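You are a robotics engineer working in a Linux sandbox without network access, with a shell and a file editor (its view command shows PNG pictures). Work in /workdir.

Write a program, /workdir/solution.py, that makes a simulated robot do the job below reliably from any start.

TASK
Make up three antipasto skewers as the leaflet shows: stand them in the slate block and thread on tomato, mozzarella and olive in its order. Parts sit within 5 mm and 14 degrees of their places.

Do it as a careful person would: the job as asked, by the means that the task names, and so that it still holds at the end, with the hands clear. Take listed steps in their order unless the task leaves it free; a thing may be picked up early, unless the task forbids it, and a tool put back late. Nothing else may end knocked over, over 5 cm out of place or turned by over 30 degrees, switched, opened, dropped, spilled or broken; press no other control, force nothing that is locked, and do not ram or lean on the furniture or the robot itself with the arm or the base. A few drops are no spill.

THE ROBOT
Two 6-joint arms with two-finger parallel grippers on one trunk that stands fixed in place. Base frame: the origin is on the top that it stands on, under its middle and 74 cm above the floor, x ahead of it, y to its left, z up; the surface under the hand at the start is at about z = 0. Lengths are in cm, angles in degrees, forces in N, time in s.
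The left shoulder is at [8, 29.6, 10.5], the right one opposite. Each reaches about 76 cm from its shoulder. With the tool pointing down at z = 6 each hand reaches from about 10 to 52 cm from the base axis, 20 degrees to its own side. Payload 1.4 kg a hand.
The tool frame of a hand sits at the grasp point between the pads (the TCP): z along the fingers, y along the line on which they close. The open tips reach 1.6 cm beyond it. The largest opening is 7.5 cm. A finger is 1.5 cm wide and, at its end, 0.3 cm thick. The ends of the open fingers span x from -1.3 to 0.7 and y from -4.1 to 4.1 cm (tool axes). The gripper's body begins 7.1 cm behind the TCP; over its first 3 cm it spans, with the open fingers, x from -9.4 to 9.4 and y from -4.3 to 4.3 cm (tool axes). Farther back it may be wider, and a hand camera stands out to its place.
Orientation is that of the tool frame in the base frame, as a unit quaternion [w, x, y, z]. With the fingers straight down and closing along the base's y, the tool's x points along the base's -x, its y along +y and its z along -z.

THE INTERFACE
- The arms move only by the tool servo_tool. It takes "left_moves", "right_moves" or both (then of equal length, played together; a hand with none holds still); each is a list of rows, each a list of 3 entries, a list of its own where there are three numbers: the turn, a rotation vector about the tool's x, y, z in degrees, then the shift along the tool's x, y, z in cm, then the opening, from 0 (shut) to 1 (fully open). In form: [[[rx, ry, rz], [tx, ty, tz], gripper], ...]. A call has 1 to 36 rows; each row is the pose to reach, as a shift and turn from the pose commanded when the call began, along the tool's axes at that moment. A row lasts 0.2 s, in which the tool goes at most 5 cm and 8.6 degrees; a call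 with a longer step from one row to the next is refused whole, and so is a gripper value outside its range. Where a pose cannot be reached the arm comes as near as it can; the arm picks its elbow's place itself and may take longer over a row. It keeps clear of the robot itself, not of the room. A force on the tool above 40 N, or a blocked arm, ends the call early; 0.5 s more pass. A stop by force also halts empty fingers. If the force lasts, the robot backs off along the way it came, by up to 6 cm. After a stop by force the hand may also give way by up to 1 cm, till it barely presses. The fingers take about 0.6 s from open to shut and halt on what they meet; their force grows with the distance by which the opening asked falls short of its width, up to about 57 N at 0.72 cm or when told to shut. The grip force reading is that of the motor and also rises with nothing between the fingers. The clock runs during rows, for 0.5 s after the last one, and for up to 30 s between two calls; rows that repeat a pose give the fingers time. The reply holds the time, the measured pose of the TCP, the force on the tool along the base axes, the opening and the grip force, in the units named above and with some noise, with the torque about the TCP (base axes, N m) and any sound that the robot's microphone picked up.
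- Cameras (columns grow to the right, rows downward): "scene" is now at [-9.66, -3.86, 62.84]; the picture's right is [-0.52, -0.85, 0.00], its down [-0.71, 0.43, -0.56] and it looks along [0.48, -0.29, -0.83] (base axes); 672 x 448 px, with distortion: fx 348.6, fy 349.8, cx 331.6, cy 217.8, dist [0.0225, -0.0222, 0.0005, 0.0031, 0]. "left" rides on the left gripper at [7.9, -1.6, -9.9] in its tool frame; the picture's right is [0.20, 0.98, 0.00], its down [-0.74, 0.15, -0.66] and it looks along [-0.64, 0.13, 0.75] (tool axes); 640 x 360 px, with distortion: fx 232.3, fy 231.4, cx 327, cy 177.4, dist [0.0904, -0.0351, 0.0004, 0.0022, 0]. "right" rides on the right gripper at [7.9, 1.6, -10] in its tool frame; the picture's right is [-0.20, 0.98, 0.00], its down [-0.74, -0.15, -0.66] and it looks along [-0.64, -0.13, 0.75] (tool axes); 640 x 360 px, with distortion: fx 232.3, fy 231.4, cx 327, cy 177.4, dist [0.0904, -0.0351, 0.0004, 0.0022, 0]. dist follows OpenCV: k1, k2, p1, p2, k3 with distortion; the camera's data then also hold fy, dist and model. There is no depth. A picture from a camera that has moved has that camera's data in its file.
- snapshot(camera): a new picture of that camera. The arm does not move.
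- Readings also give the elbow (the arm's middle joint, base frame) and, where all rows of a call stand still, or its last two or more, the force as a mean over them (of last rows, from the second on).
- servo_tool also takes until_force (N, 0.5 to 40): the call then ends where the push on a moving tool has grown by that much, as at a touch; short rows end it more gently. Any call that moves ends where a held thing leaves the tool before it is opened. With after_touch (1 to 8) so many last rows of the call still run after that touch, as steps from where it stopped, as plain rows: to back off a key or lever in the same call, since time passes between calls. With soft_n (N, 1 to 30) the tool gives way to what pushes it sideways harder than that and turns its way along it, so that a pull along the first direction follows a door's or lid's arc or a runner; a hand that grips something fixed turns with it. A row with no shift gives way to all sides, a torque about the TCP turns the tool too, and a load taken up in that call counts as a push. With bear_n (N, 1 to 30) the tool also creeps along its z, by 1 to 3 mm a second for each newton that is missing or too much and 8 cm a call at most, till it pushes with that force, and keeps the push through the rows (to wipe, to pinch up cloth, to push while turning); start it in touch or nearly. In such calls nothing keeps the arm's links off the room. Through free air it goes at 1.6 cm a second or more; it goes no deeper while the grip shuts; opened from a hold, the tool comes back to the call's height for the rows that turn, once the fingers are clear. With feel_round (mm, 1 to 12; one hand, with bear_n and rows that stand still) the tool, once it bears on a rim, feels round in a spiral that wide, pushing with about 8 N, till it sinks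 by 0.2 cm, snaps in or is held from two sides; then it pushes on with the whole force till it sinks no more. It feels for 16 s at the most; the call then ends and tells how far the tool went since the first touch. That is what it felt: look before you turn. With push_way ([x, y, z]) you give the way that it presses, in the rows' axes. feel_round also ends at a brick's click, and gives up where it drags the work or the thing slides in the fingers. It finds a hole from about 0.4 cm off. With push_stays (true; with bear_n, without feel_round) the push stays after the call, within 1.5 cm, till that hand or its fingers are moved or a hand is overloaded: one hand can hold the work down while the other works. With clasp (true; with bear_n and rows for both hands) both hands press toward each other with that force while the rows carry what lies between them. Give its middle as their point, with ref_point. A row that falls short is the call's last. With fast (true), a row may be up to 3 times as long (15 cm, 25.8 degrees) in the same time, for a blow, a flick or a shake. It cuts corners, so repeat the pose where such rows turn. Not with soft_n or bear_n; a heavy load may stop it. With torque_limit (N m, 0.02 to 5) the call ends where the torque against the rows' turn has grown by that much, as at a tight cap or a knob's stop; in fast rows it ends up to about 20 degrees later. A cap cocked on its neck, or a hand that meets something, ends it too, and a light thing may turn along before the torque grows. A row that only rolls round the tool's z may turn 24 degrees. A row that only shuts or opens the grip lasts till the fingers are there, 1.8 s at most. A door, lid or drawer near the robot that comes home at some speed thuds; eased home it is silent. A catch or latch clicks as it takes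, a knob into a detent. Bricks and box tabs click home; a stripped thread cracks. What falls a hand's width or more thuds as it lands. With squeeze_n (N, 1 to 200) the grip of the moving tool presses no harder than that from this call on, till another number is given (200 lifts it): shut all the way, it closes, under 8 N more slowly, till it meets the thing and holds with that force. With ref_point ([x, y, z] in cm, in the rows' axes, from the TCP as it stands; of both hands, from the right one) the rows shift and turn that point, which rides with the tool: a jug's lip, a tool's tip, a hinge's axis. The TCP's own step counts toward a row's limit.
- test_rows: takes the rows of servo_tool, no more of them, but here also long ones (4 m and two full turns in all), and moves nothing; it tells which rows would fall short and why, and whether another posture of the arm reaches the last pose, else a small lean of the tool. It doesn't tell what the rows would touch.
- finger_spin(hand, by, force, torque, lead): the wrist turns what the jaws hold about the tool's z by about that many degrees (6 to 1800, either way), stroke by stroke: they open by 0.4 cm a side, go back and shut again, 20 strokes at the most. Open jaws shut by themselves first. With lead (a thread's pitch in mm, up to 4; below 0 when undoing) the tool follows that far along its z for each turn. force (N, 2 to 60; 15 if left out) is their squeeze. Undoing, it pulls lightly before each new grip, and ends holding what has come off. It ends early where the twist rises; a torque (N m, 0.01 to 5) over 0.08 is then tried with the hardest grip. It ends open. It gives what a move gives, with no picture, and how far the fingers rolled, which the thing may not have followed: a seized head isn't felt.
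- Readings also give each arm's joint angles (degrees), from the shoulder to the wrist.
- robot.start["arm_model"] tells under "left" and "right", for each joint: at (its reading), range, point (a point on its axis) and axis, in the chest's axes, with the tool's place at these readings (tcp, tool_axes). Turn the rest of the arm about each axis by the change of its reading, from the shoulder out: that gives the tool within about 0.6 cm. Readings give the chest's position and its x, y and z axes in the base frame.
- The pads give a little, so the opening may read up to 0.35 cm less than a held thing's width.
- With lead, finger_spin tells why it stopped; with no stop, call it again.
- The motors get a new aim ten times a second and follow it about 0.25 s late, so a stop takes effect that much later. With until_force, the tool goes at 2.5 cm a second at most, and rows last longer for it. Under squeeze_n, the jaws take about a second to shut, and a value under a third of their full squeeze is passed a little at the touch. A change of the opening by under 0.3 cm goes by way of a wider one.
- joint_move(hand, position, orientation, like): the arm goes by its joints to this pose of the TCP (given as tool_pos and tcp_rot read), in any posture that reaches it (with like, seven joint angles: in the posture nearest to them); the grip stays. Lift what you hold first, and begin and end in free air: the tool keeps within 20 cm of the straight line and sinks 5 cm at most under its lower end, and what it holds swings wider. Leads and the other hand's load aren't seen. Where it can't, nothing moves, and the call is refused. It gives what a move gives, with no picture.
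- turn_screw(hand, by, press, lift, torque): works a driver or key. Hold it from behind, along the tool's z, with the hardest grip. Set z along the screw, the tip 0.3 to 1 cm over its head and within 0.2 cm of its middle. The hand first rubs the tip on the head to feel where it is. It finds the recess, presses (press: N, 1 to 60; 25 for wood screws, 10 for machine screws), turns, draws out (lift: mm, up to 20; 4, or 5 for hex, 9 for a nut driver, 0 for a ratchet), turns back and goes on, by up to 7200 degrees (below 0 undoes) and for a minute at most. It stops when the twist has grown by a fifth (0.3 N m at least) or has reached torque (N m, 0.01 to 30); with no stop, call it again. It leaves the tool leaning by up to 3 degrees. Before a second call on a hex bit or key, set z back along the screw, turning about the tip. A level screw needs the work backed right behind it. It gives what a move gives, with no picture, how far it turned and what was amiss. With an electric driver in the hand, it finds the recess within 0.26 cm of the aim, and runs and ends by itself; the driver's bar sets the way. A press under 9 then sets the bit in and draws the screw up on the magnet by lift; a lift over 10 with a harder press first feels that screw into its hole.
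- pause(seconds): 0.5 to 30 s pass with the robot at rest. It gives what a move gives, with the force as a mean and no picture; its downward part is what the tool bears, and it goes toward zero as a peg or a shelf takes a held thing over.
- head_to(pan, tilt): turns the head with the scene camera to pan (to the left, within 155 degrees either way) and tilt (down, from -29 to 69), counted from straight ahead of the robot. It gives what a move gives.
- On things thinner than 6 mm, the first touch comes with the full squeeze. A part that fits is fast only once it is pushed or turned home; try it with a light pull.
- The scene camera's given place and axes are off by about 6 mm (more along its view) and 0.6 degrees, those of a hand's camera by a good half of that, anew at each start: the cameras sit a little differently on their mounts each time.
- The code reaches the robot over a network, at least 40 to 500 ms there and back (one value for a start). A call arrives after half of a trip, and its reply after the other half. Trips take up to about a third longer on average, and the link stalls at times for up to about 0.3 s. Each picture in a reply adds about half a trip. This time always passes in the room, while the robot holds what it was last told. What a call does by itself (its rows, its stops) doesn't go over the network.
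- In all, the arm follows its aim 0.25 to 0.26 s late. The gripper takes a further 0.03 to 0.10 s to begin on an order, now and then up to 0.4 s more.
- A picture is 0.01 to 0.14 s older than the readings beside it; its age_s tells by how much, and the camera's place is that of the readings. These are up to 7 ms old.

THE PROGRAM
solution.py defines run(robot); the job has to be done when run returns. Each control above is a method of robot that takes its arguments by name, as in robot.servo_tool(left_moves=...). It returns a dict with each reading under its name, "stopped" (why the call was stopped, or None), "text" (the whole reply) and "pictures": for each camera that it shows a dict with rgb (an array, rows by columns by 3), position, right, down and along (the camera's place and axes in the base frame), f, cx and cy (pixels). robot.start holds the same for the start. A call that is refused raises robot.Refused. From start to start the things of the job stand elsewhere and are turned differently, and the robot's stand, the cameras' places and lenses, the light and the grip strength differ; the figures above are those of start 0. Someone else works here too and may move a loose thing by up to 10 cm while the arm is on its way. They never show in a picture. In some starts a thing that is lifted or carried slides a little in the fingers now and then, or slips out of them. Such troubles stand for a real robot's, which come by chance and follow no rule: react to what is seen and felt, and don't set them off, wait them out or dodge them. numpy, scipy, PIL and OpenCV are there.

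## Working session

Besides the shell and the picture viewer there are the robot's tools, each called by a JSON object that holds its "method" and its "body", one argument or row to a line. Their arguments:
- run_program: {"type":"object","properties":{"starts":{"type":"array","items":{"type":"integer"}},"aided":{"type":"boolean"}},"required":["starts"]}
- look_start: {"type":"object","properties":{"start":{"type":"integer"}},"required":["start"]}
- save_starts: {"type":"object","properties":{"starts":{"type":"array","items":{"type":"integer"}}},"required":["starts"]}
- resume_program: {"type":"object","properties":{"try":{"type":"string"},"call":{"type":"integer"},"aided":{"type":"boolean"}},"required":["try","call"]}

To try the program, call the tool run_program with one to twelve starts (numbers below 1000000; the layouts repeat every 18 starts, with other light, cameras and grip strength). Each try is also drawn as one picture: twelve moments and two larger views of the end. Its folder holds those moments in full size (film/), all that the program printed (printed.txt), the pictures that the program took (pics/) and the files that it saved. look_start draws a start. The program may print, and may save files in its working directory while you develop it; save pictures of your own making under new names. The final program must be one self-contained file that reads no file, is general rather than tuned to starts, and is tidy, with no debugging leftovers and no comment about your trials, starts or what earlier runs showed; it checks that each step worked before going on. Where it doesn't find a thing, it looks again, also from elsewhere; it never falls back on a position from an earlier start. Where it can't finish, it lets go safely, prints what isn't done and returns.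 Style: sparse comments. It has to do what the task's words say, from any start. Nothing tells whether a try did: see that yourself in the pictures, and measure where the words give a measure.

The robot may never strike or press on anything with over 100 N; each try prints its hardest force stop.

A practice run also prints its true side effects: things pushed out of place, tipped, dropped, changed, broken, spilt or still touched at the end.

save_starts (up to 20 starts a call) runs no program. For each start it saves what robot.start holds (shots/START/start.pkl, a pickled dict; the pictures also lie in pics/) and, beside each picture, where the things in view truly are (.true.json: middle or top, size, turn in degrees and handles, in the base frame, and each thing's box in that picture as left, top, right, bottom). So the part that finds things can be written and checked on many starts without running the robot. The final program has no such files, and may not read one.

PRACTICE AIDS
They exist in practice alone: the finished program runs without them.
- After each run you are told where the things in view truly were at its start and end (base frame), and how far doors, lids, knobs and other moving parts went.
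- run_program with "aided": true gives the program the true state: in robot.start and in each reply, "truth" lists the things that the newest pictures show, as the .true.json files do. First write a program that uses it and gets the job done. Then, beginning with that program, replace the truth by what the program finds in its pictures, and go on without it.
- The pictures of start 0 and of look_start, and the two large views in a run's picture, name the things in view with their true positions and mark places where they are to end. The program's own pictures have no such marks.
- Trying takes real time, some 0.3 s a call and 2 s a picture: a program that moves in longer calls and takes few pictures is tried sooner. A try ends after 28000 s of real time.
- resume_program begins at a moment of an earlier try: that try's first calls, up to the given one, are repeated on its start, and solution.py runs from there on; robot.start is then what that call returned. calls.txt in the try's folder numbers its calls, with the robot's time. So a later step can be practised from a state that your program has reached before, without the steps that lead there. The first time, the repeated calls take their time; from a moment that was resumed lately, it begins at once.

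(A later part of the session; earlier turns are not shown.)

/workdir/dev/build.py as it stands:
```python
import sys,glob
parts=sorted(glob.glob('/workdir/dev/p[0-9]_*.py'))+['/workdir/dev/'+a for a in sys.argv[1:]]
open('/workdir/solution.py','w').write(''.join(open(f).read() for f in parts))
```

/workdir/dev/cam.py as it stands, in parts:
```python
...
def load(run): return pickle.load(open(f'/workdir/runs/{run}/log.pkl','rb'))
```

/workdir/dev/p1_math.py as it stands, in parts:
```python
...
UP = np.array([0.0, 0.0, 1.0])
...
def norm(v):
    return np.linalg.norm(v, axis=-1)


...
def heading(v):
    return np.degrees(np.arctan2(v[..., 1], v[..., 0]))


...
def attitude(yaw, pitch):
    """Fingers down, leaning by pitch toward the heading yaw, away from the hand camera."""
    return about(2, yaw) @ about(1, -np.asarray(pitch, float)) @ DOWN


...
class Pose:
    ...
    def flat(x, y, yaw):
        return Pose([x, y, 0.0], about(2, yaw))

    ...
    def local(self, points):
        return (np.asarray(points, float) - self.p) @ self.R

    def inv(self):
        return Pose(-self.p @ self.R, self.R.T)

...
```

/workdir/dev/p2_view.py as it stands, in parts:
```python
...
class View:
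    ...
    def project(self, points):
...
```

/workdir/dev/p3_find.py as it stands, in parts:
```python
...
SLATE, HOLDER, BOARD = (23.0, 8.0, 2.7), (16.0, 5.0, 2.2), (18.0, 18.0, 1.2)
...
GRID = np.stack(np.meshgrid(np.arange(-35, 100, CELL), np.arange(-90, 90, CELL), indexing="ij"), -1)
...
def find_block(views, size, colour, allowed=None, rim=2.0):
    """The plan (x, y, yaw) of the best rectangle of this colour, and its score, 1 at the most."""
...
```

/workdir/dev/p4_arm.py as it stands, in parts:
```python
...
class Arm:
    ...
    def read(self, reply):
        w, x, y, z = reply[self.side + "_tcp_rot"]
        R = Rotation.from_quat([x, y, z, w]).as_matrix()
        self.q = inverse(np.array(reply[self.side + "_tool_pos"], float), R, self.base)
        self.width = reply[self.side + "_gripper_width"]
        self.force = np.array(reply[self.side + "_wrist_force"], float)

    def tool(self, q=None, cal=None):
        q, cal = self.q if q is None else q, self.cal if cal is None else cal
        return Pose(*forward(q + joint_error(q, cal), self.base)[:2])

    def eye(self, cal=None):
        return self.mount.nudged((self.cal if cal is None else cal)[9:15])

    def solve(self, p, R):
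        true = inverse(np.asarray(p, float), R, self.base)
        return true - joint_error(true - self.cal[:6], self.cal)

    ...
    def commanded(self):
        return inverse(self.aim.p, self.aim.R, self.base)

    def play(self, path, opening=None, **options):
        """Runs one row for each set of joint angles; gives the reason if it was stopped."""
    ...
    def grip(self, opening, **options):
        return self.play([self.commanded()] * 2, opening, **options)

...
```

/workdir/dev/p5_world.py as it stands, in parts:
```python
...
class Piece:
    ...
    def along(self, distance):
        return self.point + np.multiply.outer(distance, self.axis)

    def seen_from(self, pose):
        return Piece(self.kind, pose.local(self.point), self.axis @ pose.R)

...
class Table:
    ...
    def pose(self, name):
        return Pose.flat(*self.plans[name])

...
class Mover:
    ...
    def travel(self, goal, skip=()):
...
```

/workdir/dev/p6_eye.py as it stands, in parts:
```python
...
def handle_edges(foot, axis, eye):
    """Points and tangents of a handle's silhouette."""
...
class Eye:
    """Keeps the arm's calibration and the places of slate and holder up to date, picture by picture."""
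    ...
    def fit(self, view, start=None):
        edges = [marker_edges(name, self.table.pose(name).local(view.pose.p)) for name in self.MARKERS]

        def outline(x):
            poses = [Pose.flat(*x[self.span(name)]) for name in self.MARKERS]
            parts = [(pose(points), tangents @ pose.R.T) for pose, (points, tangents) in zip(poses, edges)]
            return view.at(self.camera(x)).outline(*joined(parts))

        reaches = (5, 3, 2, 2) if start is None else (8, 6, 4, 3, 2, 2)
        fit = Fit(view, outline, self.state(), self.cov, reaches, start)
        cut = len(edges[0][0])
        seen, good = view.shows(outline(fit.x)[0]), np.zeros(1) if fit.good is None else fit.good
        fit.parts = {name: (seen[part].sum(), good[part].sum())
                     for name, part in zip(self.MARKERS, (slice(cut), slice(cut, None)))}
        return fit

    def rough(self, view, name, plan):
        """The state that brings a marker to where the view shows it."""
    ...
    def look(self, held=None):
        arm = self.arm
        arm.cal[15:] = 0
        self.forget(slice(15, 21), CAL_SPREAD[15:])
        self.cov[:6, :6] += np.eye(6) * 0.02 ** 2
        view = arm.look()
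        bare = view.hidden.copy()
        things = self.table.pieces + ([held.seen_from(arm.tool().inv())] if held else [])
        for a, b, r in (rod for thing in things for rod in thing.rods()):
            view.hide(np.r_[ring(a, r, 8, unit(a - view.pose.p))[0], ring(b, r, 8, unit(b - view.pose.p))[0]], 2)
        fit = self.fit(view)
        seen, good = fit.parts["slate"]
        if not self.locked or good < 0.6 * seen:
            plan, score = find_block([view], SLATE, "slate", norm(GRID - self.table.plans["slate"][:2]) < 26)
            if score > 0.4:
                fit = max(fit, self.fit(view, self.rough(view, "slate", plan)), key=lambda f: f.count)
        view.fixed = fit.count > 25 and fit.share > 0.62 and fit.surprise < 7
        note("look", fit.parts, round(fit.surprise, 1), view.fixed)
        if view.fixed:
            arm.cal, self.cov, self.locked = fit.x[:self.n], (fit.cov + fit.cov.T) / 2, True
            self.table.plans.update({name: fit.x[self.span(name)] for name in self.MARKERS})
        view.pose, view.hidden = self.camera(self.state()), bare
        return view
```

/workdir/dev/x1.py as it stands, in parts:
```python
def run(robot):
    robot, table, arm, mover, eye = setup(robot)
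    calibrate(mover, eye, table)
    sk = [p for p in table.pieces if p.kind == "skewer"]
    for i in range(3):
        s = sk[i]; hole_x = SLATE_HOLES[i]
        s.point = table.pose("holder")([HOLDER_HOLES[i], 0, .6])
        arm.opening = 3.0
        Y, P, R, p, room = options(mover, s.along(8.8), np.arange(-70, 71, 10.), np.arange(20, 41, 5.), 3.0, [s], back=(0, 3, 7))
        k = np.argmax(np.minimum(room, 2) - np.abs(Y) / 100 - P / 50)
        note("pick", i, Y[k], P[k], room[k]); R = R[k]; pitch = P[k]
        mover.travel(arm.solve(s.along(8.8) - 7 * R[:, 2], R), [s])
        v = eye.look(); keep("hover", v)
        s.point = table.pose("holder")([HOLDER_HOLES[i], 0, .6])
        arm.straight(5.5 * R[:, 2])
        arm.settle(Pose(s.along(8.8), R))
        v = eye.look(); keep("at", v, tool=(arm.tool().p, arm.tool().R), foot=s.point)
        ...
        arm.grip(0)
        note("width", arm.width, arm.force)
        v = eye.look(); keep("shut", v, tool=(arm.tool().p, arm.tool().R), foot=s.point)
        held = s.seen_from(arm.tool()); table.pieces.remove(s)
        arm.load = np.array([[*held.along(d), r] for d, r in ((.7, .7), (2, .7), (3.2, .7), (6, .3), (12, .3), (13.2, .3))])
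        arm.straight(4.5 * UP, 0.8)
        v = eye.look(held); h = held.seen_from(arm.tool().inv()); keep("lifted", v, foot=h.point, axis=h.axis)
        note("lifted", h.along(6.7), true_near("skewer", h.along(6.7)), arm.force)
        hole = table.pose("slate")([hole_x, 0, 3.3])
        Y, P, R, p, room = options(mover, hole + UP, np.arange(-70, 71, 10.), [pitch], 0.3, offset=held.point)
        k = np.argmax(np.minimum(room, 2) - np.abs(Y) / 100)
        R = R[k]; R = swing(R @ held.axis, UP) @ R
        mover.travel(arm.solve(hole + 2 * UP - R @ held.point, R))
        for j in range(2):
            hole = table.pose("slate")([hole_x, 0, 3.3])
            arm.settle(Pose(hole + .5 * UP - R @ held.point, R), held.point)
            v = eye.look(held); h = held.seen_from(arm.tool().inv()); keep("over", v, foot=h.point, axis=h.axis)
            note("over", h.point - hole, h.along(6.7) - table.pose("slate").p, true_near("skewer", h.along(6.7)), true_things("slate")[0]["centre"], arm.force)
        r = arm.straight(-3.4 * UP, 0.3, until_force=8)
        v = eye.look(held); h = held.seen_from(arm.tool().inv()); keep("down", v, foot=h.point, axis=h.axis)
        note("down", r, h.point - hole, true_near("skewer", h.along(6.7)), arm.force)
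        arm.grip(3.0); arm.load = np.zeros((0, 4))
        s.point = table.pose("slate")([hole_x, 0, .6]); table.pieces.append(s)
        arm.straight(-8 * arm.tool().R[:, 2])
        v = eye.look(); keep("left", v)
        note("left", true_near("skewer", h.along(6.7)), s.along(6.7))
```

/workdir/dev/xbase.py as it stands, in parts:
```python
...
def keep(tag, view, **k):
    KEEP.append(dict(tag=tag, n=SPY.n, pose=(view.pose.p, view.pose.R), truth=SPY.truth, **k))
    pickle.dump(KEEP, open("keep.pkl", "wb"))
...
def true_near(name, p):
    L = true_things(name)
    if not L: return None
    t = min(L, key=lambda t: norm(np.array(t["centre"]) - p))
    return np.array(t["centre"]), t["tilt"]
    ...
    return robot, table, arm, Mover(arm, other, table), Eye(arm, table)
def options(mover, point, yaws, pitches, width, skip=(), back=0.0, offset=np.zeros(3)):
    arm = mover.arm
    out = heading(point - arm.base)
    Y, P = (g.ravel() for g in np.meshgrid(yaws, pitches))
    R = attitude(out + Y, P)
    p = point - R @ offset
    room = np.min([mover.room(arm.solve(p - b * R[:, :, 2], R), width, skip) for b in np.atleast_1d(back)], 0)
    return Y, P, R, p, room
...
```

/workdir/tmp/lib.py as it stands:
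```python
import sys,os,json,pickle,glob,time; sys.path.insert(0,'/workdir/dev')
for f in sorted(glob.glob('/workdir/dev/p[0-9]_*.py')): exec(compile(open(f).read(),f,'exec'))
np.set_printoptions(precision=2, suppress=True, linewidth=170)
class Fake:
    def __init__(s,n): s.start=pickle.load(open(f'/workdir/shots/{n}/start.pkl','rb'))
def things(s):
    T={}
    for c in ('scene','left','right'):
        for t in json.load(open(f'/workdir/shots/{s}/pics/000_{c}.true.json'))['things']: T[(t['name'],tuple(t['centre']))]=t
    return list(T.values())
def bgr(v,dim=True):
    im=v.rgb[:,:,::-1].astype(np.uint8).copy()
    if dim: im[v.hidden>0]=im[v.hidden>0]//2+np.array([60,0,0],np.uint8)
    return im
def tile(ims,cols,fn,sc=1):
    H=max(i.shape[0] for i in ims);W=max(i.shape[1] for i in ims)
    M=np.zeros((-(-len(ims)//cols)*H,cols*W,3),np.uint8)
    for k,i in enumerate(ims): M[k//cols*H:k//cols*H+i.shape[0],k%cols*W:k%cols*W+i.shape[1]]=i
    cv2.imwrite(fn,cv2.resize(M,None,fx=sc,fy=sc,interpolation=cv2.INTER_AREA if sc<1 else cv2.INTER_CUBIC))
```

View /workdir/tmp/a.png

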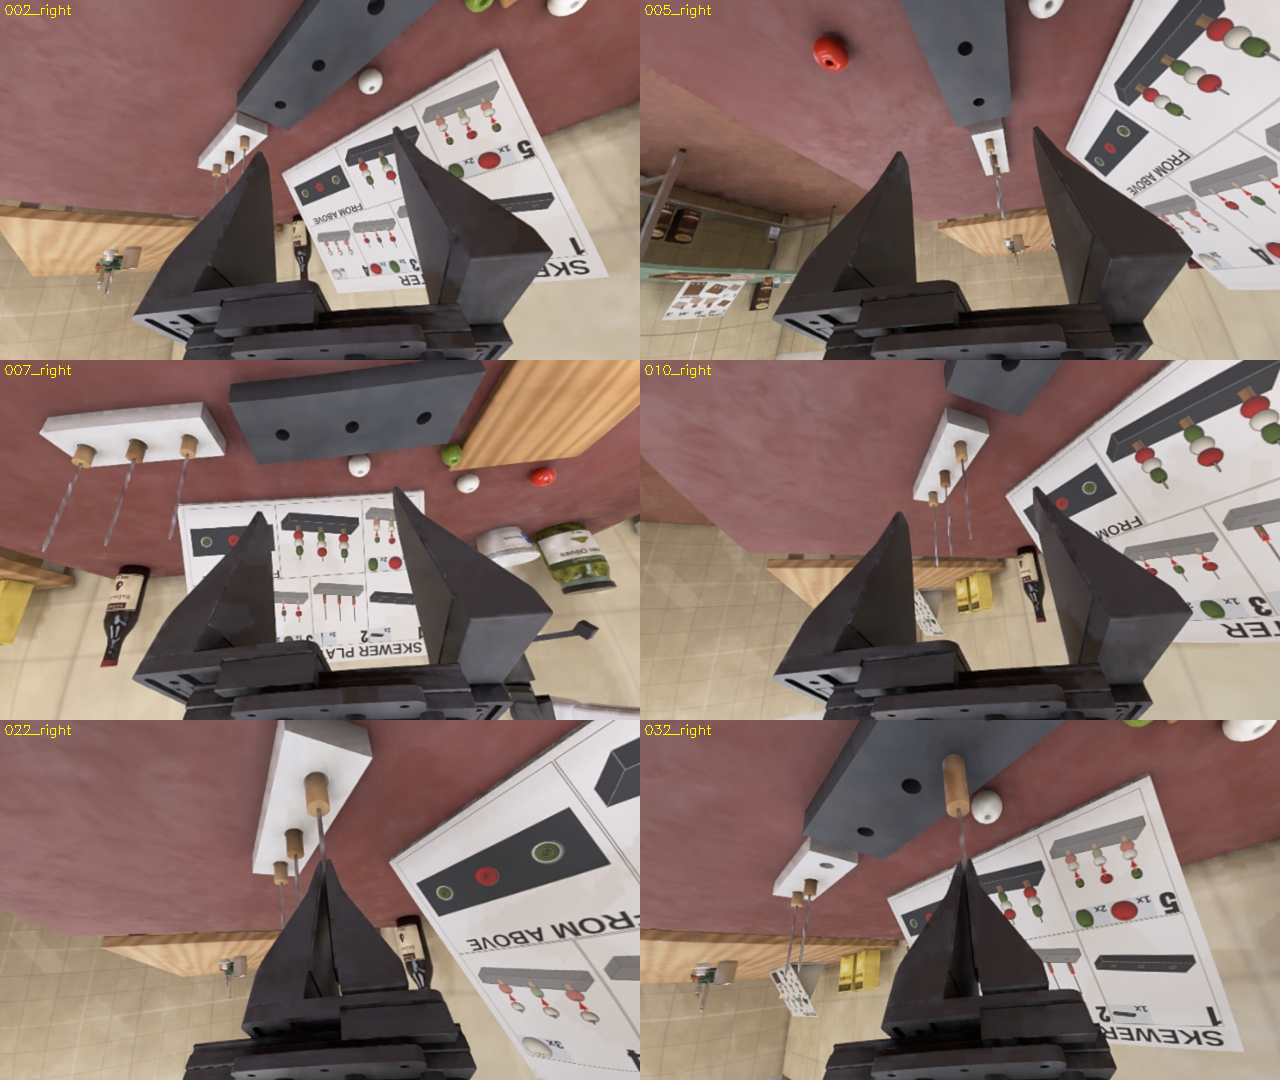

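```bash
cd /workdir; cat >> tmp/lib.py <<'E'
def note(*a): pass
def loadpic(run,name):
    j=json.load(open(f'/workdir/runs/{run}/pics/{name}.json')); j['rgb']=cv2.imread(f'/workdir/runs/{run}/pics/{name}.png')[:,:,::-1]
    return j
def picnames(run,side): return sorted(os.path.basename(f)[:-4] for f in glob.glob(f'/workdir/runs/{run}/pics/*_{side}.png'))
class Replay:
    def __init__(s,run):
        s.run=run; n=int(run.split('start')[1]); s.num=n
        s.start=pickle.load(open(f'/workdir/shots/{n}/start.pkl','rb'))
    def snapshot(s,camera): return {'pictures':{camera:loadpic(s.run,s.name)}}
def truetable(s):
    T={t['name']:t for t in things(s)}; table=Table()
    for n,k in(('slate','slate block'),('board','beech board'),('leaflet','leaflet')):
        if k in T: table.plans[n]=np.array([*T[k]['centre'][:2],T[k]['yaw']])
    sk=[t for t in things(s) if 'skewer' in t['name']]
    sg=1 if not sk else np.sign(table.pose('slate').local(sk[0]['centre'])[0])
    table.plans['holder']=np.r_[table.pose('slate')([23*sg,0,0])[:2],table.plans['slate'][2]]
    return table
def draw(im,uv,col=(0,255,0),sc=1,off=(0,0)):
    for u in uv:
        if np.all(np.abs(u)<5000): cv2.circle(im,tuple(((u-off+.5)*sc*16-8).round().astype(int)),10,col,-1,cv2.LINE_AA,4)
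E
python3 - <<'E'
s=open('/workdir/dev/p6_eye.py').read()
old=s[s.index('        seen, good = fit.parts["slate"]'):s.index('        note("look"')]
new='''        seen, good = fit.parts["slate"]
        if not self.locked or (seen > 60 and good < 0.75 * seen):
            plan, score = find_block([view], SLATE, "slate", norm(GRID - self.table.plans["slate"][:2]) < 26)
            for slide in (0, -1.5, 1.5, -3, 3, -5, 5) if score > 0.3 else ():
                if fit.share > 0.8 and fit.count > 60:
                    break
                start = self.rough(view, "slate", np.r_[Pose.flat(*plan)([slide, 0, 0])[:2], plan[2]])
                fit = max(fit, self.fit(view, start), key=lambda f: f.count * f.share)
        view.fixed = fit.count > (12 if self.locked else 90) and fit.share > 0.72 and fit.surprise < 7
'''
s=s.replace(old,new).replace("(seen[part].sum(), good[part].sum())","(int(seen[part].sum()), int(good[part].sum()))")
open('/workdir/dev/p6_eye.py','w').write(s)
E
cat > tmp/t2.py <<'E'
from lib import *
import lib
for run,side in(('009_start0','right'),('007_start0','right'),('007_start18','right'),('007_start6','left')):
    r=Replay(run); out=[]
    for name in picnames(run,side)[1:(5 if run[:3]=='009' else 40):(1 if run[:3]=='009' else 2)]:
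        r.name=name; table=truetable(r.num); true=table.plans['slate'].copy()
        e=np.random.randn(3)*[.7,.7,.5]
        for k in('slate','holder'): table.plans[k]+=e+np.random.randn(3)*.2
        arm=Arm(r,side); eye=Eye(arm,table); L=[]
        lib.note=lambda *a:L.append(a)
        t0=time.time(); v=eye.look()
        print(run,name,L[-1][1:],(table.plans['slate']-true).round(1),arm.cal[:6].round(1),round(time.time()-t0,1))
E
python3 tmp/t2.py
```

```text
009_start0 002_right ({'slate': (148, 148), 'holder': (74, 70)}, 3.1, True) [-0.1 -0.2 -0. ] [-0.5 -0.  -0.3 -0.5  2.5 -3.9] 0.8
009_start0 005_right ({'slate': (110, 110), 'holder': (40, 39)}, 2.4, True) [-0.8  0.8 -0.8] [ 0.5 -0.9  0.5  0.5  2.2 -1.8] 0.7
009_start0 007_right ({'slate': (188, 188), 'holder': (74, 72)}, 2.8, True) [ 0.1 -0.5 -0.5] [-0.7  0.1 -0.3 -0.6  2.9 -3.5] 0.4
009_start0 010_right ({'slate': (112, 40), 'holder': (74, 33)}, 15.2, False) [ 0.6 -0.7 -0.3] [0. 0. 0. 0. 0. 0.] 0.9
007_start0 004_right ({'slate': (120, 120), 'holder': (10, 4)}, 2.7, True) [ 0.2 -0.   0.6] [-0.4  0.1 -0.1 -0.8  2.6 -4.1] 0.5
007_start0 009_right ({'slate': (103, 103), 'holder': (0, 0)}, 1.7, True) [ 0.   0.5 -0.1] [-0.1  0.2 -0.2 -1.3  2.3 -3. ] 0.4
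007_start0 014_right ({'slate': (118, 118), 'holder': (23, 16)}, 1.5, True) [-0.5  0.3 -1. ] [-0.3 -0.3  0.2 -0.6  1.8 -2.5] 0.4
007_start0 019_right ({'slate': (86, 85), 'holder': (27, 22)}, 3.1, True) [ 0.6  0.3 -0.3] [-0.4  0.8 -0.6 -0.8  2.2 -3.4] 0.7
007_start0 023_right ({'slate': (195, 195), 'holder': (74, 69)}, 1.5, True) [-0.2  0.2  0.2] [ 0.1 -0.4 -0.  -0.5  2.9 -3.4] 0.4
007_start0 028_right ({'slate': (108, 108), 'holder': (63, 63)}, 2.0, True) [ 0.5  0.8 -0.2] [ 0.   0.6 -0.7 -0.6  2.3 -3. ] 0.7
007_start0 033_right ({'slate': (111, 97), 'holder': (5, 0)}, 6.8, True) [ 3.7 -3.4  0.9] [ 1.2 -1.9  1.7  0.4  2.2 -3.2] 0.5
007_start0 038_right ({'slate': (117, 117), 'holder': (34, 34)}, 2.9, True) [ 0.7  1.  -0.8] [ 0.3  1.  -1.1 -0.9  2.7 -2.4] 0.7
007_start0 042_right ({'slate': (123, 122), 'holder': (53, 52)}, 1.4, True) [ 0.2  0.7 -0.5] [ 0.1  0.2 -0.3 -0.8  2.6 -2.5] 0.7
007_start0 047_right ({'slate': (138, 72), 'holder': (59, 51)}, 4.8, np.False_) [ 0.6 -0.3  0.3] [0. 0. 0. 0. 0. 0.] 0.8
007_start0 052_right ({'slate': (101, 101), 'holder': (0, 0)}, 2.0, True) [0.2 0.4 0.2] [-0.1  0.4 -0.5 -1.   2.8 -3.8] 0.5
007_start0 059_right ({'slate': (136, 135), 'holder': (74, 70)}, 1.3, True) [-0.1  0.4 -0.5] [ 0.1  0.  -0.2 -0.8  2.5 -2.9] 0.7
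007_start0 065_right ({'slate': (136, 135), 'holder': (74, 73)}, 1.6, True) [0.  0.5 0.6] [ 0.   0.2 -0.3 -0.8  2.7 -3.7] 0.7
007_start0 072_right ({'slate': (136, 136), 'holder': (74, 70)}, 1.7, True) [-0.1  0.2  0.2] [-0.2  0.1 -0.2 -0.6  2.6 -3.7] 0.7
007_start0 079_right ({'slate': (98, 98), 'holder': (74, 73)}, 1.9, True) [-0.6  0.1 -0.2] [-0.1 -0.6  0.4 -0.3  2.4 -3.4] 0.7
007_start0 086_right ({'slate': (130, 129), 'holder': (74, 71)}, 1.6, True) [-0.   0.3  0.5] [-0.1  0.1 -0.3 -0.7  2.8 -4. ] 0.8
007_start0 092_right ({'slate': (91, 91), 'holder': (74, 71)}, 2.4, True) [-0.3 -0.1 -0. ] [-0.5 -0.3  0.  -0.4  2.5 -3.8] 0.7
007_start18 004_right ({'slate': (121, 121), 'holder': (9, 6)}, 2.7, True) [ 0.2 -0.1 -0.8] [-0.7  0.6 -0.5 -0.6  2.4 -3.4] 0.4
007_start18 010_right ({'slate': (127, 127), 'holder': (0, 0)}, 2.7, True) [ 0.1  0.3 -0.2] [-0.5 -0.1  0.2 -1.1  2.7 -3.8] 0.4
007_start18 014_right ({'slate': (118, 118), 'holder': (20, 20)}, 1.7, True) [0.3 0.6 0.1] [-0.1  0.3 -0.2 -0.9  2.6 -3.9] 0.4
007_start18 019_right ({'slate': (85, 82), 'holder': (26, 22)}, 1.5, True) [ 0.2  0.3 -1. ] [-0.1  0.  -0.  -0.5  2.3 -2.9] 0.7
007_start18 024_right ({'slate': (195, 116), 'holder': (74, 41)}, 6.3, np.False_) [-0.5  0.9  0.3] [0. 0. 0. 0. 0. 0.] 0.9
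007_start18 029_right ({'slate': (108, 108), 'holder': (63, 62)}, 1.6, True) [ 0.1  1.  -1.3] [ 0.3 -0.3  0.3 -0.5  2.4 -2.1] 0.9
007_start18 034_right ({'slate': (108, 88), 'holder': (0, 0)}, 8.8, False) [-1.1  0.8 -0.1] [0. 0. 0. 0. 0. 0.] 0.6
007_start18 039_right ({'slate': (118, 118), 'holder': (34, 34)}, 3.0, True) [ 0.3 -0.1 -0.8] [-0.8  0.5 -0.5 -0.4  2.7 -4. ] 1.1
007_start18 044_right ({'slate': (124, 123), 'holder': (54, 51)}, 1.6, True) [ 0.2  0.6 -0.4] [-0.1  0.1 -0.1 -0.7  2.8 -3.2] 1.0
007_start18 049_right ({'slate': (138, 70), 'holder': (53, 45)}, 3.2, np.False_) [-1.3 -0.4 -0.5] [0. 0. 0. 0. 0. 0.] 1.3
007_start18 054_right ({'slate': (103, 103), 'holder': (0, 0)}, 1.5, True) [-0.   0.6  0.4] [ 0.2  0.2 -0.1 -0.6  2.8 -4.1] 0.5
007_start18 061_right ({'slate': (141, 140), 'holder': (74, 71)}, 1.5, True) [-0.2  0.5  0.3] [ 0.1 -0.2  0.2 -0.5  2.7 -4.1] 0.6
007_start18 068_right ({'slate': (101, 101), 'holder': (47, 18)}, 3.1, True) [-0.7 -0.  -1. ] [-0.5 -0.8  0.8 -0.4  2.3 -3.3] 0.5
007_start18 075_right ({'slate': (148, 147), 'holder': (70, 65)}, 1.6, True) [-0.1  0.6  0.4] [ 0.1 -0.1  0.1 -0.7  2.7 -4. ] 0.6
007_start18 082_right ({'slate': (142, 141), 'holder': (74, 73)}, 1.5, True) [-0.   0.5 -0.5] [-0.1 -0.   0.  -0.6  2.5 -3.3] 0.8
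007_start18 089_right ({'slate': (131, 130), 'holder': (74, 73)}, 1.8, True) [0.2 0.5 0.2] [-0.1  0.4 -0.3 -0.7  2.8 -3.9] 0.7
007_start18 096_right ({'slate': (133, 132), 'holder': (74, 73)}, 1.5, True) [-0.   0.5 -0.4] [-0.1  0.1 -0.1 -0.6  2.6 -3.4] 0.7
007_start6 005_left ({'slate': (170, 168), 'holder': (8, 8)}, 2.7, True) [-0.1 -0.3 -0.4] [-0.6 -0.2  0.3  0.8  0.4 -1.3] 0.5
007_start6 010_left ({'slate': (158, 158), 'holder': (0, 0)}, 1.0, True) [0.2 0.2 0.3] [-0.   0.3 -0.2  0.4  0.5 -1.3] 0.4
007_start6 014_left ({'slate': (90, 90), 'holder': (0, 0)}, 1.6, False) [-1.5  0.7  0.2] [0. 0. 0. 0. 0. 0.] 0.6
007_start6 019_left ({'slate': (110, 110), 'holder': (0, 0)}, 0.8, True) [ 0.1  0.2 -0. ] [-0.1  0.  -0.   0.7  0.2 -1. ] 0.5
007_start6 024_left ({'slate': (96, 96), 'holder': (0, 0)}, 0.8, True) [-0.2  0.5 -0.3] [-0.1 -0.   0.3  0.6  0.8 -0.6] 0.5
007_start6 029_left ({'slate': (176, 176), 'holder': (5, 3)}, 1.1, True) [ 0.2  0.1 -0.4] [-0.1  0.1 -0.1  1.   0.3 -0.6] 0.5
007_start6 034_left ({'slate': (162, 161), 'holder': (0, 0)}, 1.1, True) [ 0.1 -0.1 -0.8] [-0.2 -0.  -0.1  1.   0.3 -0.6] 0.5
007_start6 038_left ({'slate': (121, 120), 'holder': (0, 0)}, 1.0, True) [0.3 0.3 1.1] [-0.1  0.1 -0.2  0.7  0.4 -2. ] 0.5
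007_start6 043_left ({'slate': (180, 179), 'holder': (8, 8)}, 0.8, True) [ 0.2 -0.  -0.6] [-0.1  0.   0.   0.9  0.4 -0.5] 0.5
007_start6 047_left ({'slate': (195, 195), 'holder': (32, 31)}, 1.6, True) [-0.  0.  0.] [-0.2 -0.3  0.3  1.   0.7 -1.2] 0.6
007_start6 052_left ({'slate': (170, 169), 'holder': (0, 0)}, 0.9, True) [-0.2  0.3 -0.1] [-0.1 -0.1  0.   0.8  0.8 -0.9] 0.7
007_start6 059_left ({'slate': (86, 86), 'holder': (0, 0)}, 1.2, False) [0.4 1.2 0.4] [0. 0. 0. 0. 0. 0.] 0.7
007_start6 066_left ({'slate': (87, 87), 'holder': (0, 0)}, 0.8, False) [ 0.4 -0.   0.1] [0. 0. 0. 0. 0. 0.] 0.5
007_start6 072_left ({'slate': (87, 87), 'holder': (0, 0)}, 1.3, False) [-0.9 -0.3 -0. ] [0. 0. 0. 0. 0. 0.] 0.6
007_start6 079_left ({'slate': (86, 86), 'holder': (0, 0)}, 1.0, False) [ 0.3 -0.5  0.2] [0. 0. 0. 0. 0. 0.] 0.5
007_start6 086_left ({'slate': (85, 85), 'holder': (0, 0)}, 1.2, False) [ 0.5 -0.4  0.8] [0. 0. 0. 0. 0. 0.] 0.7
007_start6 092_left ({'slate': (86, 86), 'holder': (0, 0)}, 0.9, False) [0.3 0.7 0. ] [0. 0. 0. 0. 0. 0.] 0.5
```

```bash
cd /workdir; python3 - <<'E'
s=open('/workdir/dev/p6_eye.py').read()
s=s.replace("if fit.share > 0.8 and fit.count > 60:","if fit.share > 0.92 and fit.count > 60:").replace("fit.count > (12 if self.locked else 90) and fit.share > 0.72","fit.count > (12 if self.locked else 90) and fit.share > (0.75 if self.locked else 0.85)")
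open('/workdir/dev/p6_eye.py','w').write(s)
s=open('/workdir/dev/xbase.py').read()
old=s[s.index('def options'):]
new='''def options(mover, point, yaws, pitches, width, skip=(), back=0.0, offset=np.zeros(3), up=()):
    arm = mover.arm
    out = heading(point - arm.base)
    Y, P = (g.ravel() for g in np.meshgrid(yaws, pitches))
    R = attitude(out + Y, P)
    p = point - R @ offset
    room = np.min([mover.room(arm.solve(p - b * R[:, :, 2], R), width, skip) for b in np.atleast_1d(back)] + [mover.room(arm.solve(p + u * UP, R), width, skip) for u in up], 0)
    return Y, P, R, p, room
def calibrate(mover, eye, table):
    arm = mover.arm
    sg = np.sign(table.pose("slate").local(table.pose("holder").p)[0])
    for yaw, pitch, x, d in ((0, 15, 0, 32), (-55, 15, 0, 27), (55, 15, 0, 27), (0, 30, 12, 30)):
        pt = table.pose("slate")([x * sg, 0, 2.7])
        Y, P, R, p, room = options(mover, pt, np.arange(-70, 71, 10.), np.arange(10, 46, 5.), 7.5, offset=arm.mount([0, -.33 * d, d * .95]))
        k = np.argmax(np.minimum(room, 2.5) - np.hypot(Y - yaw, P - pitch) / 40)
        mover.travel(arm.solve(p[k], R[k]))
        v = eye.look(); keep("cal", v)
        note("cal", Y[k], P[k], room[k].round(1), arm.cal[:15], table.plans["slate"], table.plans["holder"])
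'''
open('/workdir/dev/xbase.py','w').write(s.replace(old,new))
s=open('/workdir/dev/x1.py').read()
s=s.replace("back=(0, 3, 7))","back=(0, 3, 7), up=(4.5,))")
s=s.replace('hole = table.pose("slate")([hole_x, 0, 3.3])\n            arm','hole = table.pose("slate")([hole_x, .1 * i, 3.3])\n            arm')
s=s.replace('''        arm.grip(3.0)''','''        if h.point[2] > 2.2:
            r = arm.play([arm.commanded()] * 3, bear_n=4, feel_round=4, push_way=(arm.tool().R.T @ -UP).tolist())
            note(SPY.last["text"][:600])
            v = eye.look(held); h = held.seen_from(arm.tool().inv()); keep("felt", v, foot=h.point, axis=h.axis)
            note("felt", r, h.point - hole, true_near("skewer", h.along(6.7)), arm.force)
        arm.grip(3.0)''')
open('/workdir/dev/x1.py','w').write(s)
E
python3 dev/build.py xbase.py x1.py
```

```text
(no output)
```

{"method": "run_program", "body": {
  "starts": [0],
  "aided": true
}}

```text
start 0: the program ran to its end; ended at 143 s after 81 calls; force stops 0; side effects: none; picture: runs/010_start0/film.png
truly, at the start (base frame, cm): cherry tomato middle [10.0, -1.1, 1.3], turned -43.0 degrees; mozzarella ball middle [40.8, -20.7, 1.3], turned 137.0 degrees; pitted olive middle [32.0, -12.2, 1.4], turned 120.0 degrees; buffet skewer middle [52.7, -43.5, 7.3], turned -45.0 degrees; pitted olive middle [19.8, -23.2, 1.4], turned 9.0 degrees; mozzarella ball middle [4.8, -14.0, 1.3], turned -89.0 degrees; cherry tomato middle [25.7, -35.1, 1.3], turned 53.0 degrees; buffet skewer middle [56.6, -47.4, 7.3], turned -45.0 degrees; cherry tomato middle [25.4, 5.4, 1.3], turned 105.0 degrees; mozzarella ball middle [33.2, -2.8, 1.3], turned -59.0 degrees; pitted olive middle [9.6, -16.0, 1.4], turned -54.0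 degrees; slate block middle [36.4, -27.2, 1.4], turned -45.0 degrees; mozzarella tub middle [38.0, 30.9, 3.8], turned -54.0 degrees; green olives jar middle [27.9, 42.1, 8.0], turned -38.0 degrees; leaflet middle [59.9, -15.3, 13.3], turned -49.0 degrees; beech board middle [21.2, -8.5, 0.6], turned -45.0 degrees
truly, at the end (base frame, cm): buffet skewer middle [31.1, -21.9, 7.7], turned 9.0 degrees; cherry tomato middle [10.0, -1.1, 1.3], turned -43.0 degrees; mozzarella ball middle [40.8, -20.7, 1.3], turned 137.0 degrees; pitted olive middle [32.0, -12.2, 1.4], turned 120.0 degrees; buffet skewer middle [36.5, -27.2, 7.7], turned -24.0 degrees; pitted olive middle [19.8, -23.2, 1.4], turned 9.0 degrees; mozzarella ball middle [4.8, -14.0, 1.3], turned -89.0 degrees; cherry tomato middle [25.7, -35.1, 1.3], turned 53.0 degrees; buffet skewer middle [42.5, -32.4, 9.4], turned -29.0 degrees; cherry tomato middle [25.4, 5.4, 1.3], turned 105.0 degrees; mozzarella ball middle [33.2, -2.8, 1.3], turned -59.0 degrees; pitted olive middle [9.6, -16.0, 1.4], turned -54.0 degrees; mozzarella tub middle [38.0, 30.9, 3.8], turned -54.0 degrees; slate block middle [36.4, -27.2, 1.4], turned -45.0 degrees; green olives jar middle [27.9, 42.1, 8.0], turned -38.0 degrees; leaflet middle [59.9, -15.3, 13.3], turned -49.0 degrees
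```

```bash
cd /workdir; cat $(ls -d runs/*_start0 | tail -1)/out.txt | cut -c1-420
```

```text
look {'slate': (167, 166), 'holder': (47, 44)} 1.4 True
cal 0.0 15.0 6.3 [-0.04 -0.03 -0.14 -0.78  2.49 -3.14  0.   -0.   -0.02  0.   -0.05  0.04 -0.05 -0.03 -0.  ] [ 36.33 -26.91 -45.15] [ 52.55 -43.23 -45.12]
look {'slate': (107, 107), 'holder': (19, 16)} 1.9 True
cal -60.0 15.0 6.4 [-0.2  -0.39  0.28 -0.51  2.58 -3.34  0.02 -0.1  -0.12 -0.35 -0.07  0.14  0.   -0.25 -0.02] [ 36.48 -26.92 -45.07] [ 52.72 -43.22 -45.04]
look {'slate': (190, 190), 'holder': (61, 61)} 1.1 True
cal 50.0 15.0 6.4 [-0.16 -0.39  0.31 -0.59  2.68 -3.33  0.02 -0.07 -0.05 -0.39 -0.06  0.15  0.08 -0.27 -0.02] [ 36.54 -26.9  -45.1 ] [ 52.77 -43.19 -45.08]
look {'slate': (85, 84), 'holder': (44, 44)} 1.6 True
cal 0.0 30.0 6.3 [-0.24 -0.39  0.43 -0.73  2.7  -3.57  0.03 -0.02  0.1  -0.41 -0.08  0.1   0.03 -0.27 -0.02] [ 36.56 -26.95 -45.01] [ 52.82 -43.23 -45.  ]
pick 0 0.0 35.0 2.161397429415223
look {'slate': (0, 0), 'holder': (52, 50)} 1.2 True
look {'slate': (0, 0), 'holder': (51, 49)} 1.8 True
at [ 0.01 -0.21  0.14] (array([ 48.8, -39.6,   7.3]), 0) [ 48.99 -39.37   7.3 ]
width 0.17 [-1.   0.   1.7]
look {'slate': (0, 0), 'holder': (50, 47)} 1.1 True
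look {'slate': (0, 0), 'holder': (11, 11)} 0.5 False
lifted [ 48.94 -39.24  10.52] (array([ 48.7, -39.7,  10.5]), 1) [-3.7 -0.1 -3.9]
look {'slate': (137, 136), 'holder': (66, 60)} 1.8 True
over [-0.01 -0.01  0.36] [-5.43  5.24 10.36] (array([ 31. , -22.2,  10.4]), 0) [36.4, -27.2, 1.4] [-0.1 -1.   2.8]
look {'slate': (134, 133), 'holder': (67, 63)} 1.3 True
over [0.06 0.01 0.39] [-5.25  5.32 10.39] (array([ 31.2, -22.1,  10.5]), 0) [36.4, -27.2, 1.4] [-0.5 -1.9 -1. ]
   call 27 servo_tool stopped: stopped in row 8 (right hand): the force on the tool changed by as much as was asked; the commanded pose now lies on the row's line, as far along as the tool got
look {'slate': (140, 139), 'holder': (67, 61)} 1.4 True
down stopped in row 8 (right hand): the force on the tool changed by as much as was asked; the commanded pose now lies on the row's line, as far along as the tool got [ 0.1   0.06 -0.69] (array([ 31.3, -22.1,   9.4]), 0) [-2.1 -0.5 -1.2]
t: 58.2
left_tool_pos: [38.84, 22.1, 13.09]
left_tcp_rot: [-0.005, 0.0, 1.0, -0.004]
left_wrist_force: [-0.4, 0.7, -0.3]
left_mean force: [-0.1, -0.05, -0.05]
left_ft_torque: [0.01, 0.01, 0.01]
left_gripper_width: 7.5
left_grip_force: 0.0
left_joint angles: [11.7, 25.1, 0.0, 72.6, 82.8, 89.4, 11.7]
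left_elbow: [18.69, 27.47, 34.58]
right_tool_pos: [31.53, -22.06, 11.39]
right_tcp_rot: [0.335, -0.098, 0.937, 0.034]
right_wrist_force: [1.4, -0.4, 5.8]
right_mean force: [-0.81, -0.61, 6.69]
right_ft_torque: [-0.03, -0.04, 0.02]
right_gripper_width: 0.18
right_grip_force: 57.2
right_joint angles: 
look {'slate': (137, 133), 'holder': (67, 60)} 1.5 True
felt None [ 0.95  0.2  -0.68] (array([ 31.4, -22. ,   9.4]), 1) [ 1.4 -0.4  5.8]
look {'slate': (153, 152), 'holder': (57, 52)} 0.8 True
left (array([ 29.7, -21.7,   8.6]), 14) [ 31.27 -21.78   7.3 ]
pick 1 0.0 35.0 2.2020889395741845
look {'slate': (0, 0), 'holder': (31, 30)} 1.5 True
look {'slate': (0, 0), 'holder': (12, 12)} 0.5 False
at [ 0.02 -0.12  0.04] (array([ 52.7, -43.5,   7.3]), 0) [ 52.87 -43.27   7.3 ]
width 0.17 [ 1.2 -0.2  1.2]
look {'slate': (0, 0), 'holder': (13, 13)} 0.2 True
look {'slate': (0, 0), 'holder': (8, 8)} 0.2 False
lifted [ 52.87 -43.2   10.84] (array([ 52.6, -43.6,  10.8]), 1) [-3.1  1.1 -2.3]
look {'slate': (90, 88), 'holder': (70, 66)} 0.9 True
over [0.03 0.09 0.36] [ 0.12  0.14 10.36] (array([ 36.5, -27.2,  10.3]), 0) [36.4, -27.2, 1.4] [0.4 0.4 0.2]
look {'slate': (85, 83), 'holder': (71, 66)} 0.7 True
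over [ 0.03 -0.01  0.69] [ 0.08  0.05 10.69] (array([ 36.5, -27.3,  10.7]), 0) [36.4, -27.2, 1.4] [-0.2  0.2  1.2]
look {'slate': (89, 86), 'holder': (70, 66)} 1.2 True
down None [-0.    0.03 -2.29] (array([ 36.5, -27.3,   7.7]), 0) [-0.2 -0.6  7.6]
look {'slate': (91, 90), 'holder': (70, 66)} 0.6 True
left (array([ 36.5, -27.2,   7.7]), 0) [ 36.59 -27.06   7.3 ]
pick 2 0.0 30.0 5.3276870838691295
look {'slate': (0, 0), 'holder': (11, 11)} 1.8 False
look {'slate': (0, 0), 'holder': (13, 13)} 0.3 True
at [ 0.03 -0.09  0.02] (array([ 56.6, -47.4,   7.3]), 0) [ 56.79 -47.15   7.3 ]
width 0.15 [ 1.2 -0.5  1.8]
look {'slate': (0, 0), 'holder': (13, 13)} 0.3 True
look {'slate': (0, 0), 'holder': (8, 8)} 0.2 False
lifted [ 56.91 -47.06  11.39] (array([ 56.7, -47.4,  11.4]), 0) [-6.8  2.4 -2.9]
look {'slate': (36, 36), 'holder': (74, 74)} 1.1 True
over [ 0.11 -0.04  0.39] [ 5.64 -5.22 10.38] (array([ 42. , -32.6,  10.4]), 1) [36.4, -27.2, 1.4] [ 0.  -0.6  1.1]
look {'slate': (36, 36), 'holder': (74, 71)} 0.4 True
over [ 0.07 -0.01  0.48] [ 5.53 -5.14 10.48] (array([ 41.9, -32.5,  10.5]), 0) [36.4, -27.2, 1.4] [-1.4 -1.   0.4]
   call 75 servo_tool stopped: stopped in row 8 (right hand): the force on the tool changed by as much as was asked; the commanded pose now lies on the row's line, as far along as the tool got
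look {'slate': (33, 33), 'holder': (74, 73)} 0.6 True
down stopped in row 8 (right hand): the force on the tool changed by as much as was asked; the commanded pose now lies on the row's line, as far along as the tool got [ 0.1   0.05 -0.61] (array([ 41.9, -32.4,   9.4]), 0) [0.3 0.8 1.5]
t: 139.6
left_tool_pos: [38.85, 22.1, 13.1]
left_tcp_rot: [-0.005, 0.001, 1.0, -0.004]
left_wrist_force: [0.2, 0.1, -0.2]
left_mean force: [0.02, -0.04, 0.01]
left_ft_torque: [-0.03, 0.0, 0.01]
left_gripper_width: 7.5
left_grip_force: 0.0
left_joint angles: [11.7, 25.1, 0.0, 72.6, 82.8, 89.4, 11.7]
left_elbow: [18.69, 27.47, 34.58]
right_tool_pos: [42.02, -32.5, 11.27]
right_tcp_rot: [0.286, 0.066, 0.956, -0.023]
right_wrist_force: [-4.3, 1.1, 6.5]
right_mean force: [-1.4, 0.09, 6.4]
right_ft_torque: [0.09, 0.17, 0.06]
right_gripper_width: 0.15
right_grip_force: 57.5
right_joint angles: [-3.0,
look {'slate': (43, 43), 'holder': (74, 74)} 2.1 True
felt None [ 0.71  0.01 -0.61] (array([ 42.1, -32.4,   9.4]), 4) [-4.3  1.1  6.5]
look {'slate': (42, 41), 'holder': (74, 72)} 1.2 True
left (array([ 42.5, -32.4,   9.4]), 0) [ 41.91 -32.35   7.3 ]
```

```bash
cd /workdir; cat > tmp/t3.py <<'E'
from lib import *
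run=sys.argv[1]; tags=sys.argv[2].split(','); K=pickle.load(open(f'runs/{run}/keep.pkl','rb'))
names=[n for n in picnames(run,'right')+picnames(run,'left') if n[:3]!='000']
ims=[]
for k,name in zip(K,names):
    if k['tag'] not in tags: continue
    v=View(loadpic(run,name)); v.pose=Pose(*k['pose'])
    c=v.project(k['foot']+1.5*k['axis']).round().astype(int); o=np.clip(c-[35,45],0,[640-70,360-90]); sc=4
    im=cv2.resize(bgr(v)[o[1]:o[1]+90,o[0]:o[0]+70],None,fx=sc,fy=sc,interpolation=cv2.INTER_CUBIC)
    draw(im,v.project(handle_edges(k['foot'],k['axis'],v.pose.p)[0]),sc=sc,off=o)
    cv2.putText(im,name[:3]+k['tag'],(4,14),0,.5,(0,255,255),1); ims.append(im)
tile(ims,5,'tmp/a.png')
E
python3 tmp/t3.py 010_start0 lifted,over,down,felt; grep -n "feel" runs/010_start0/calls.txt | cut -c1-700
```

```text
(no output)
```

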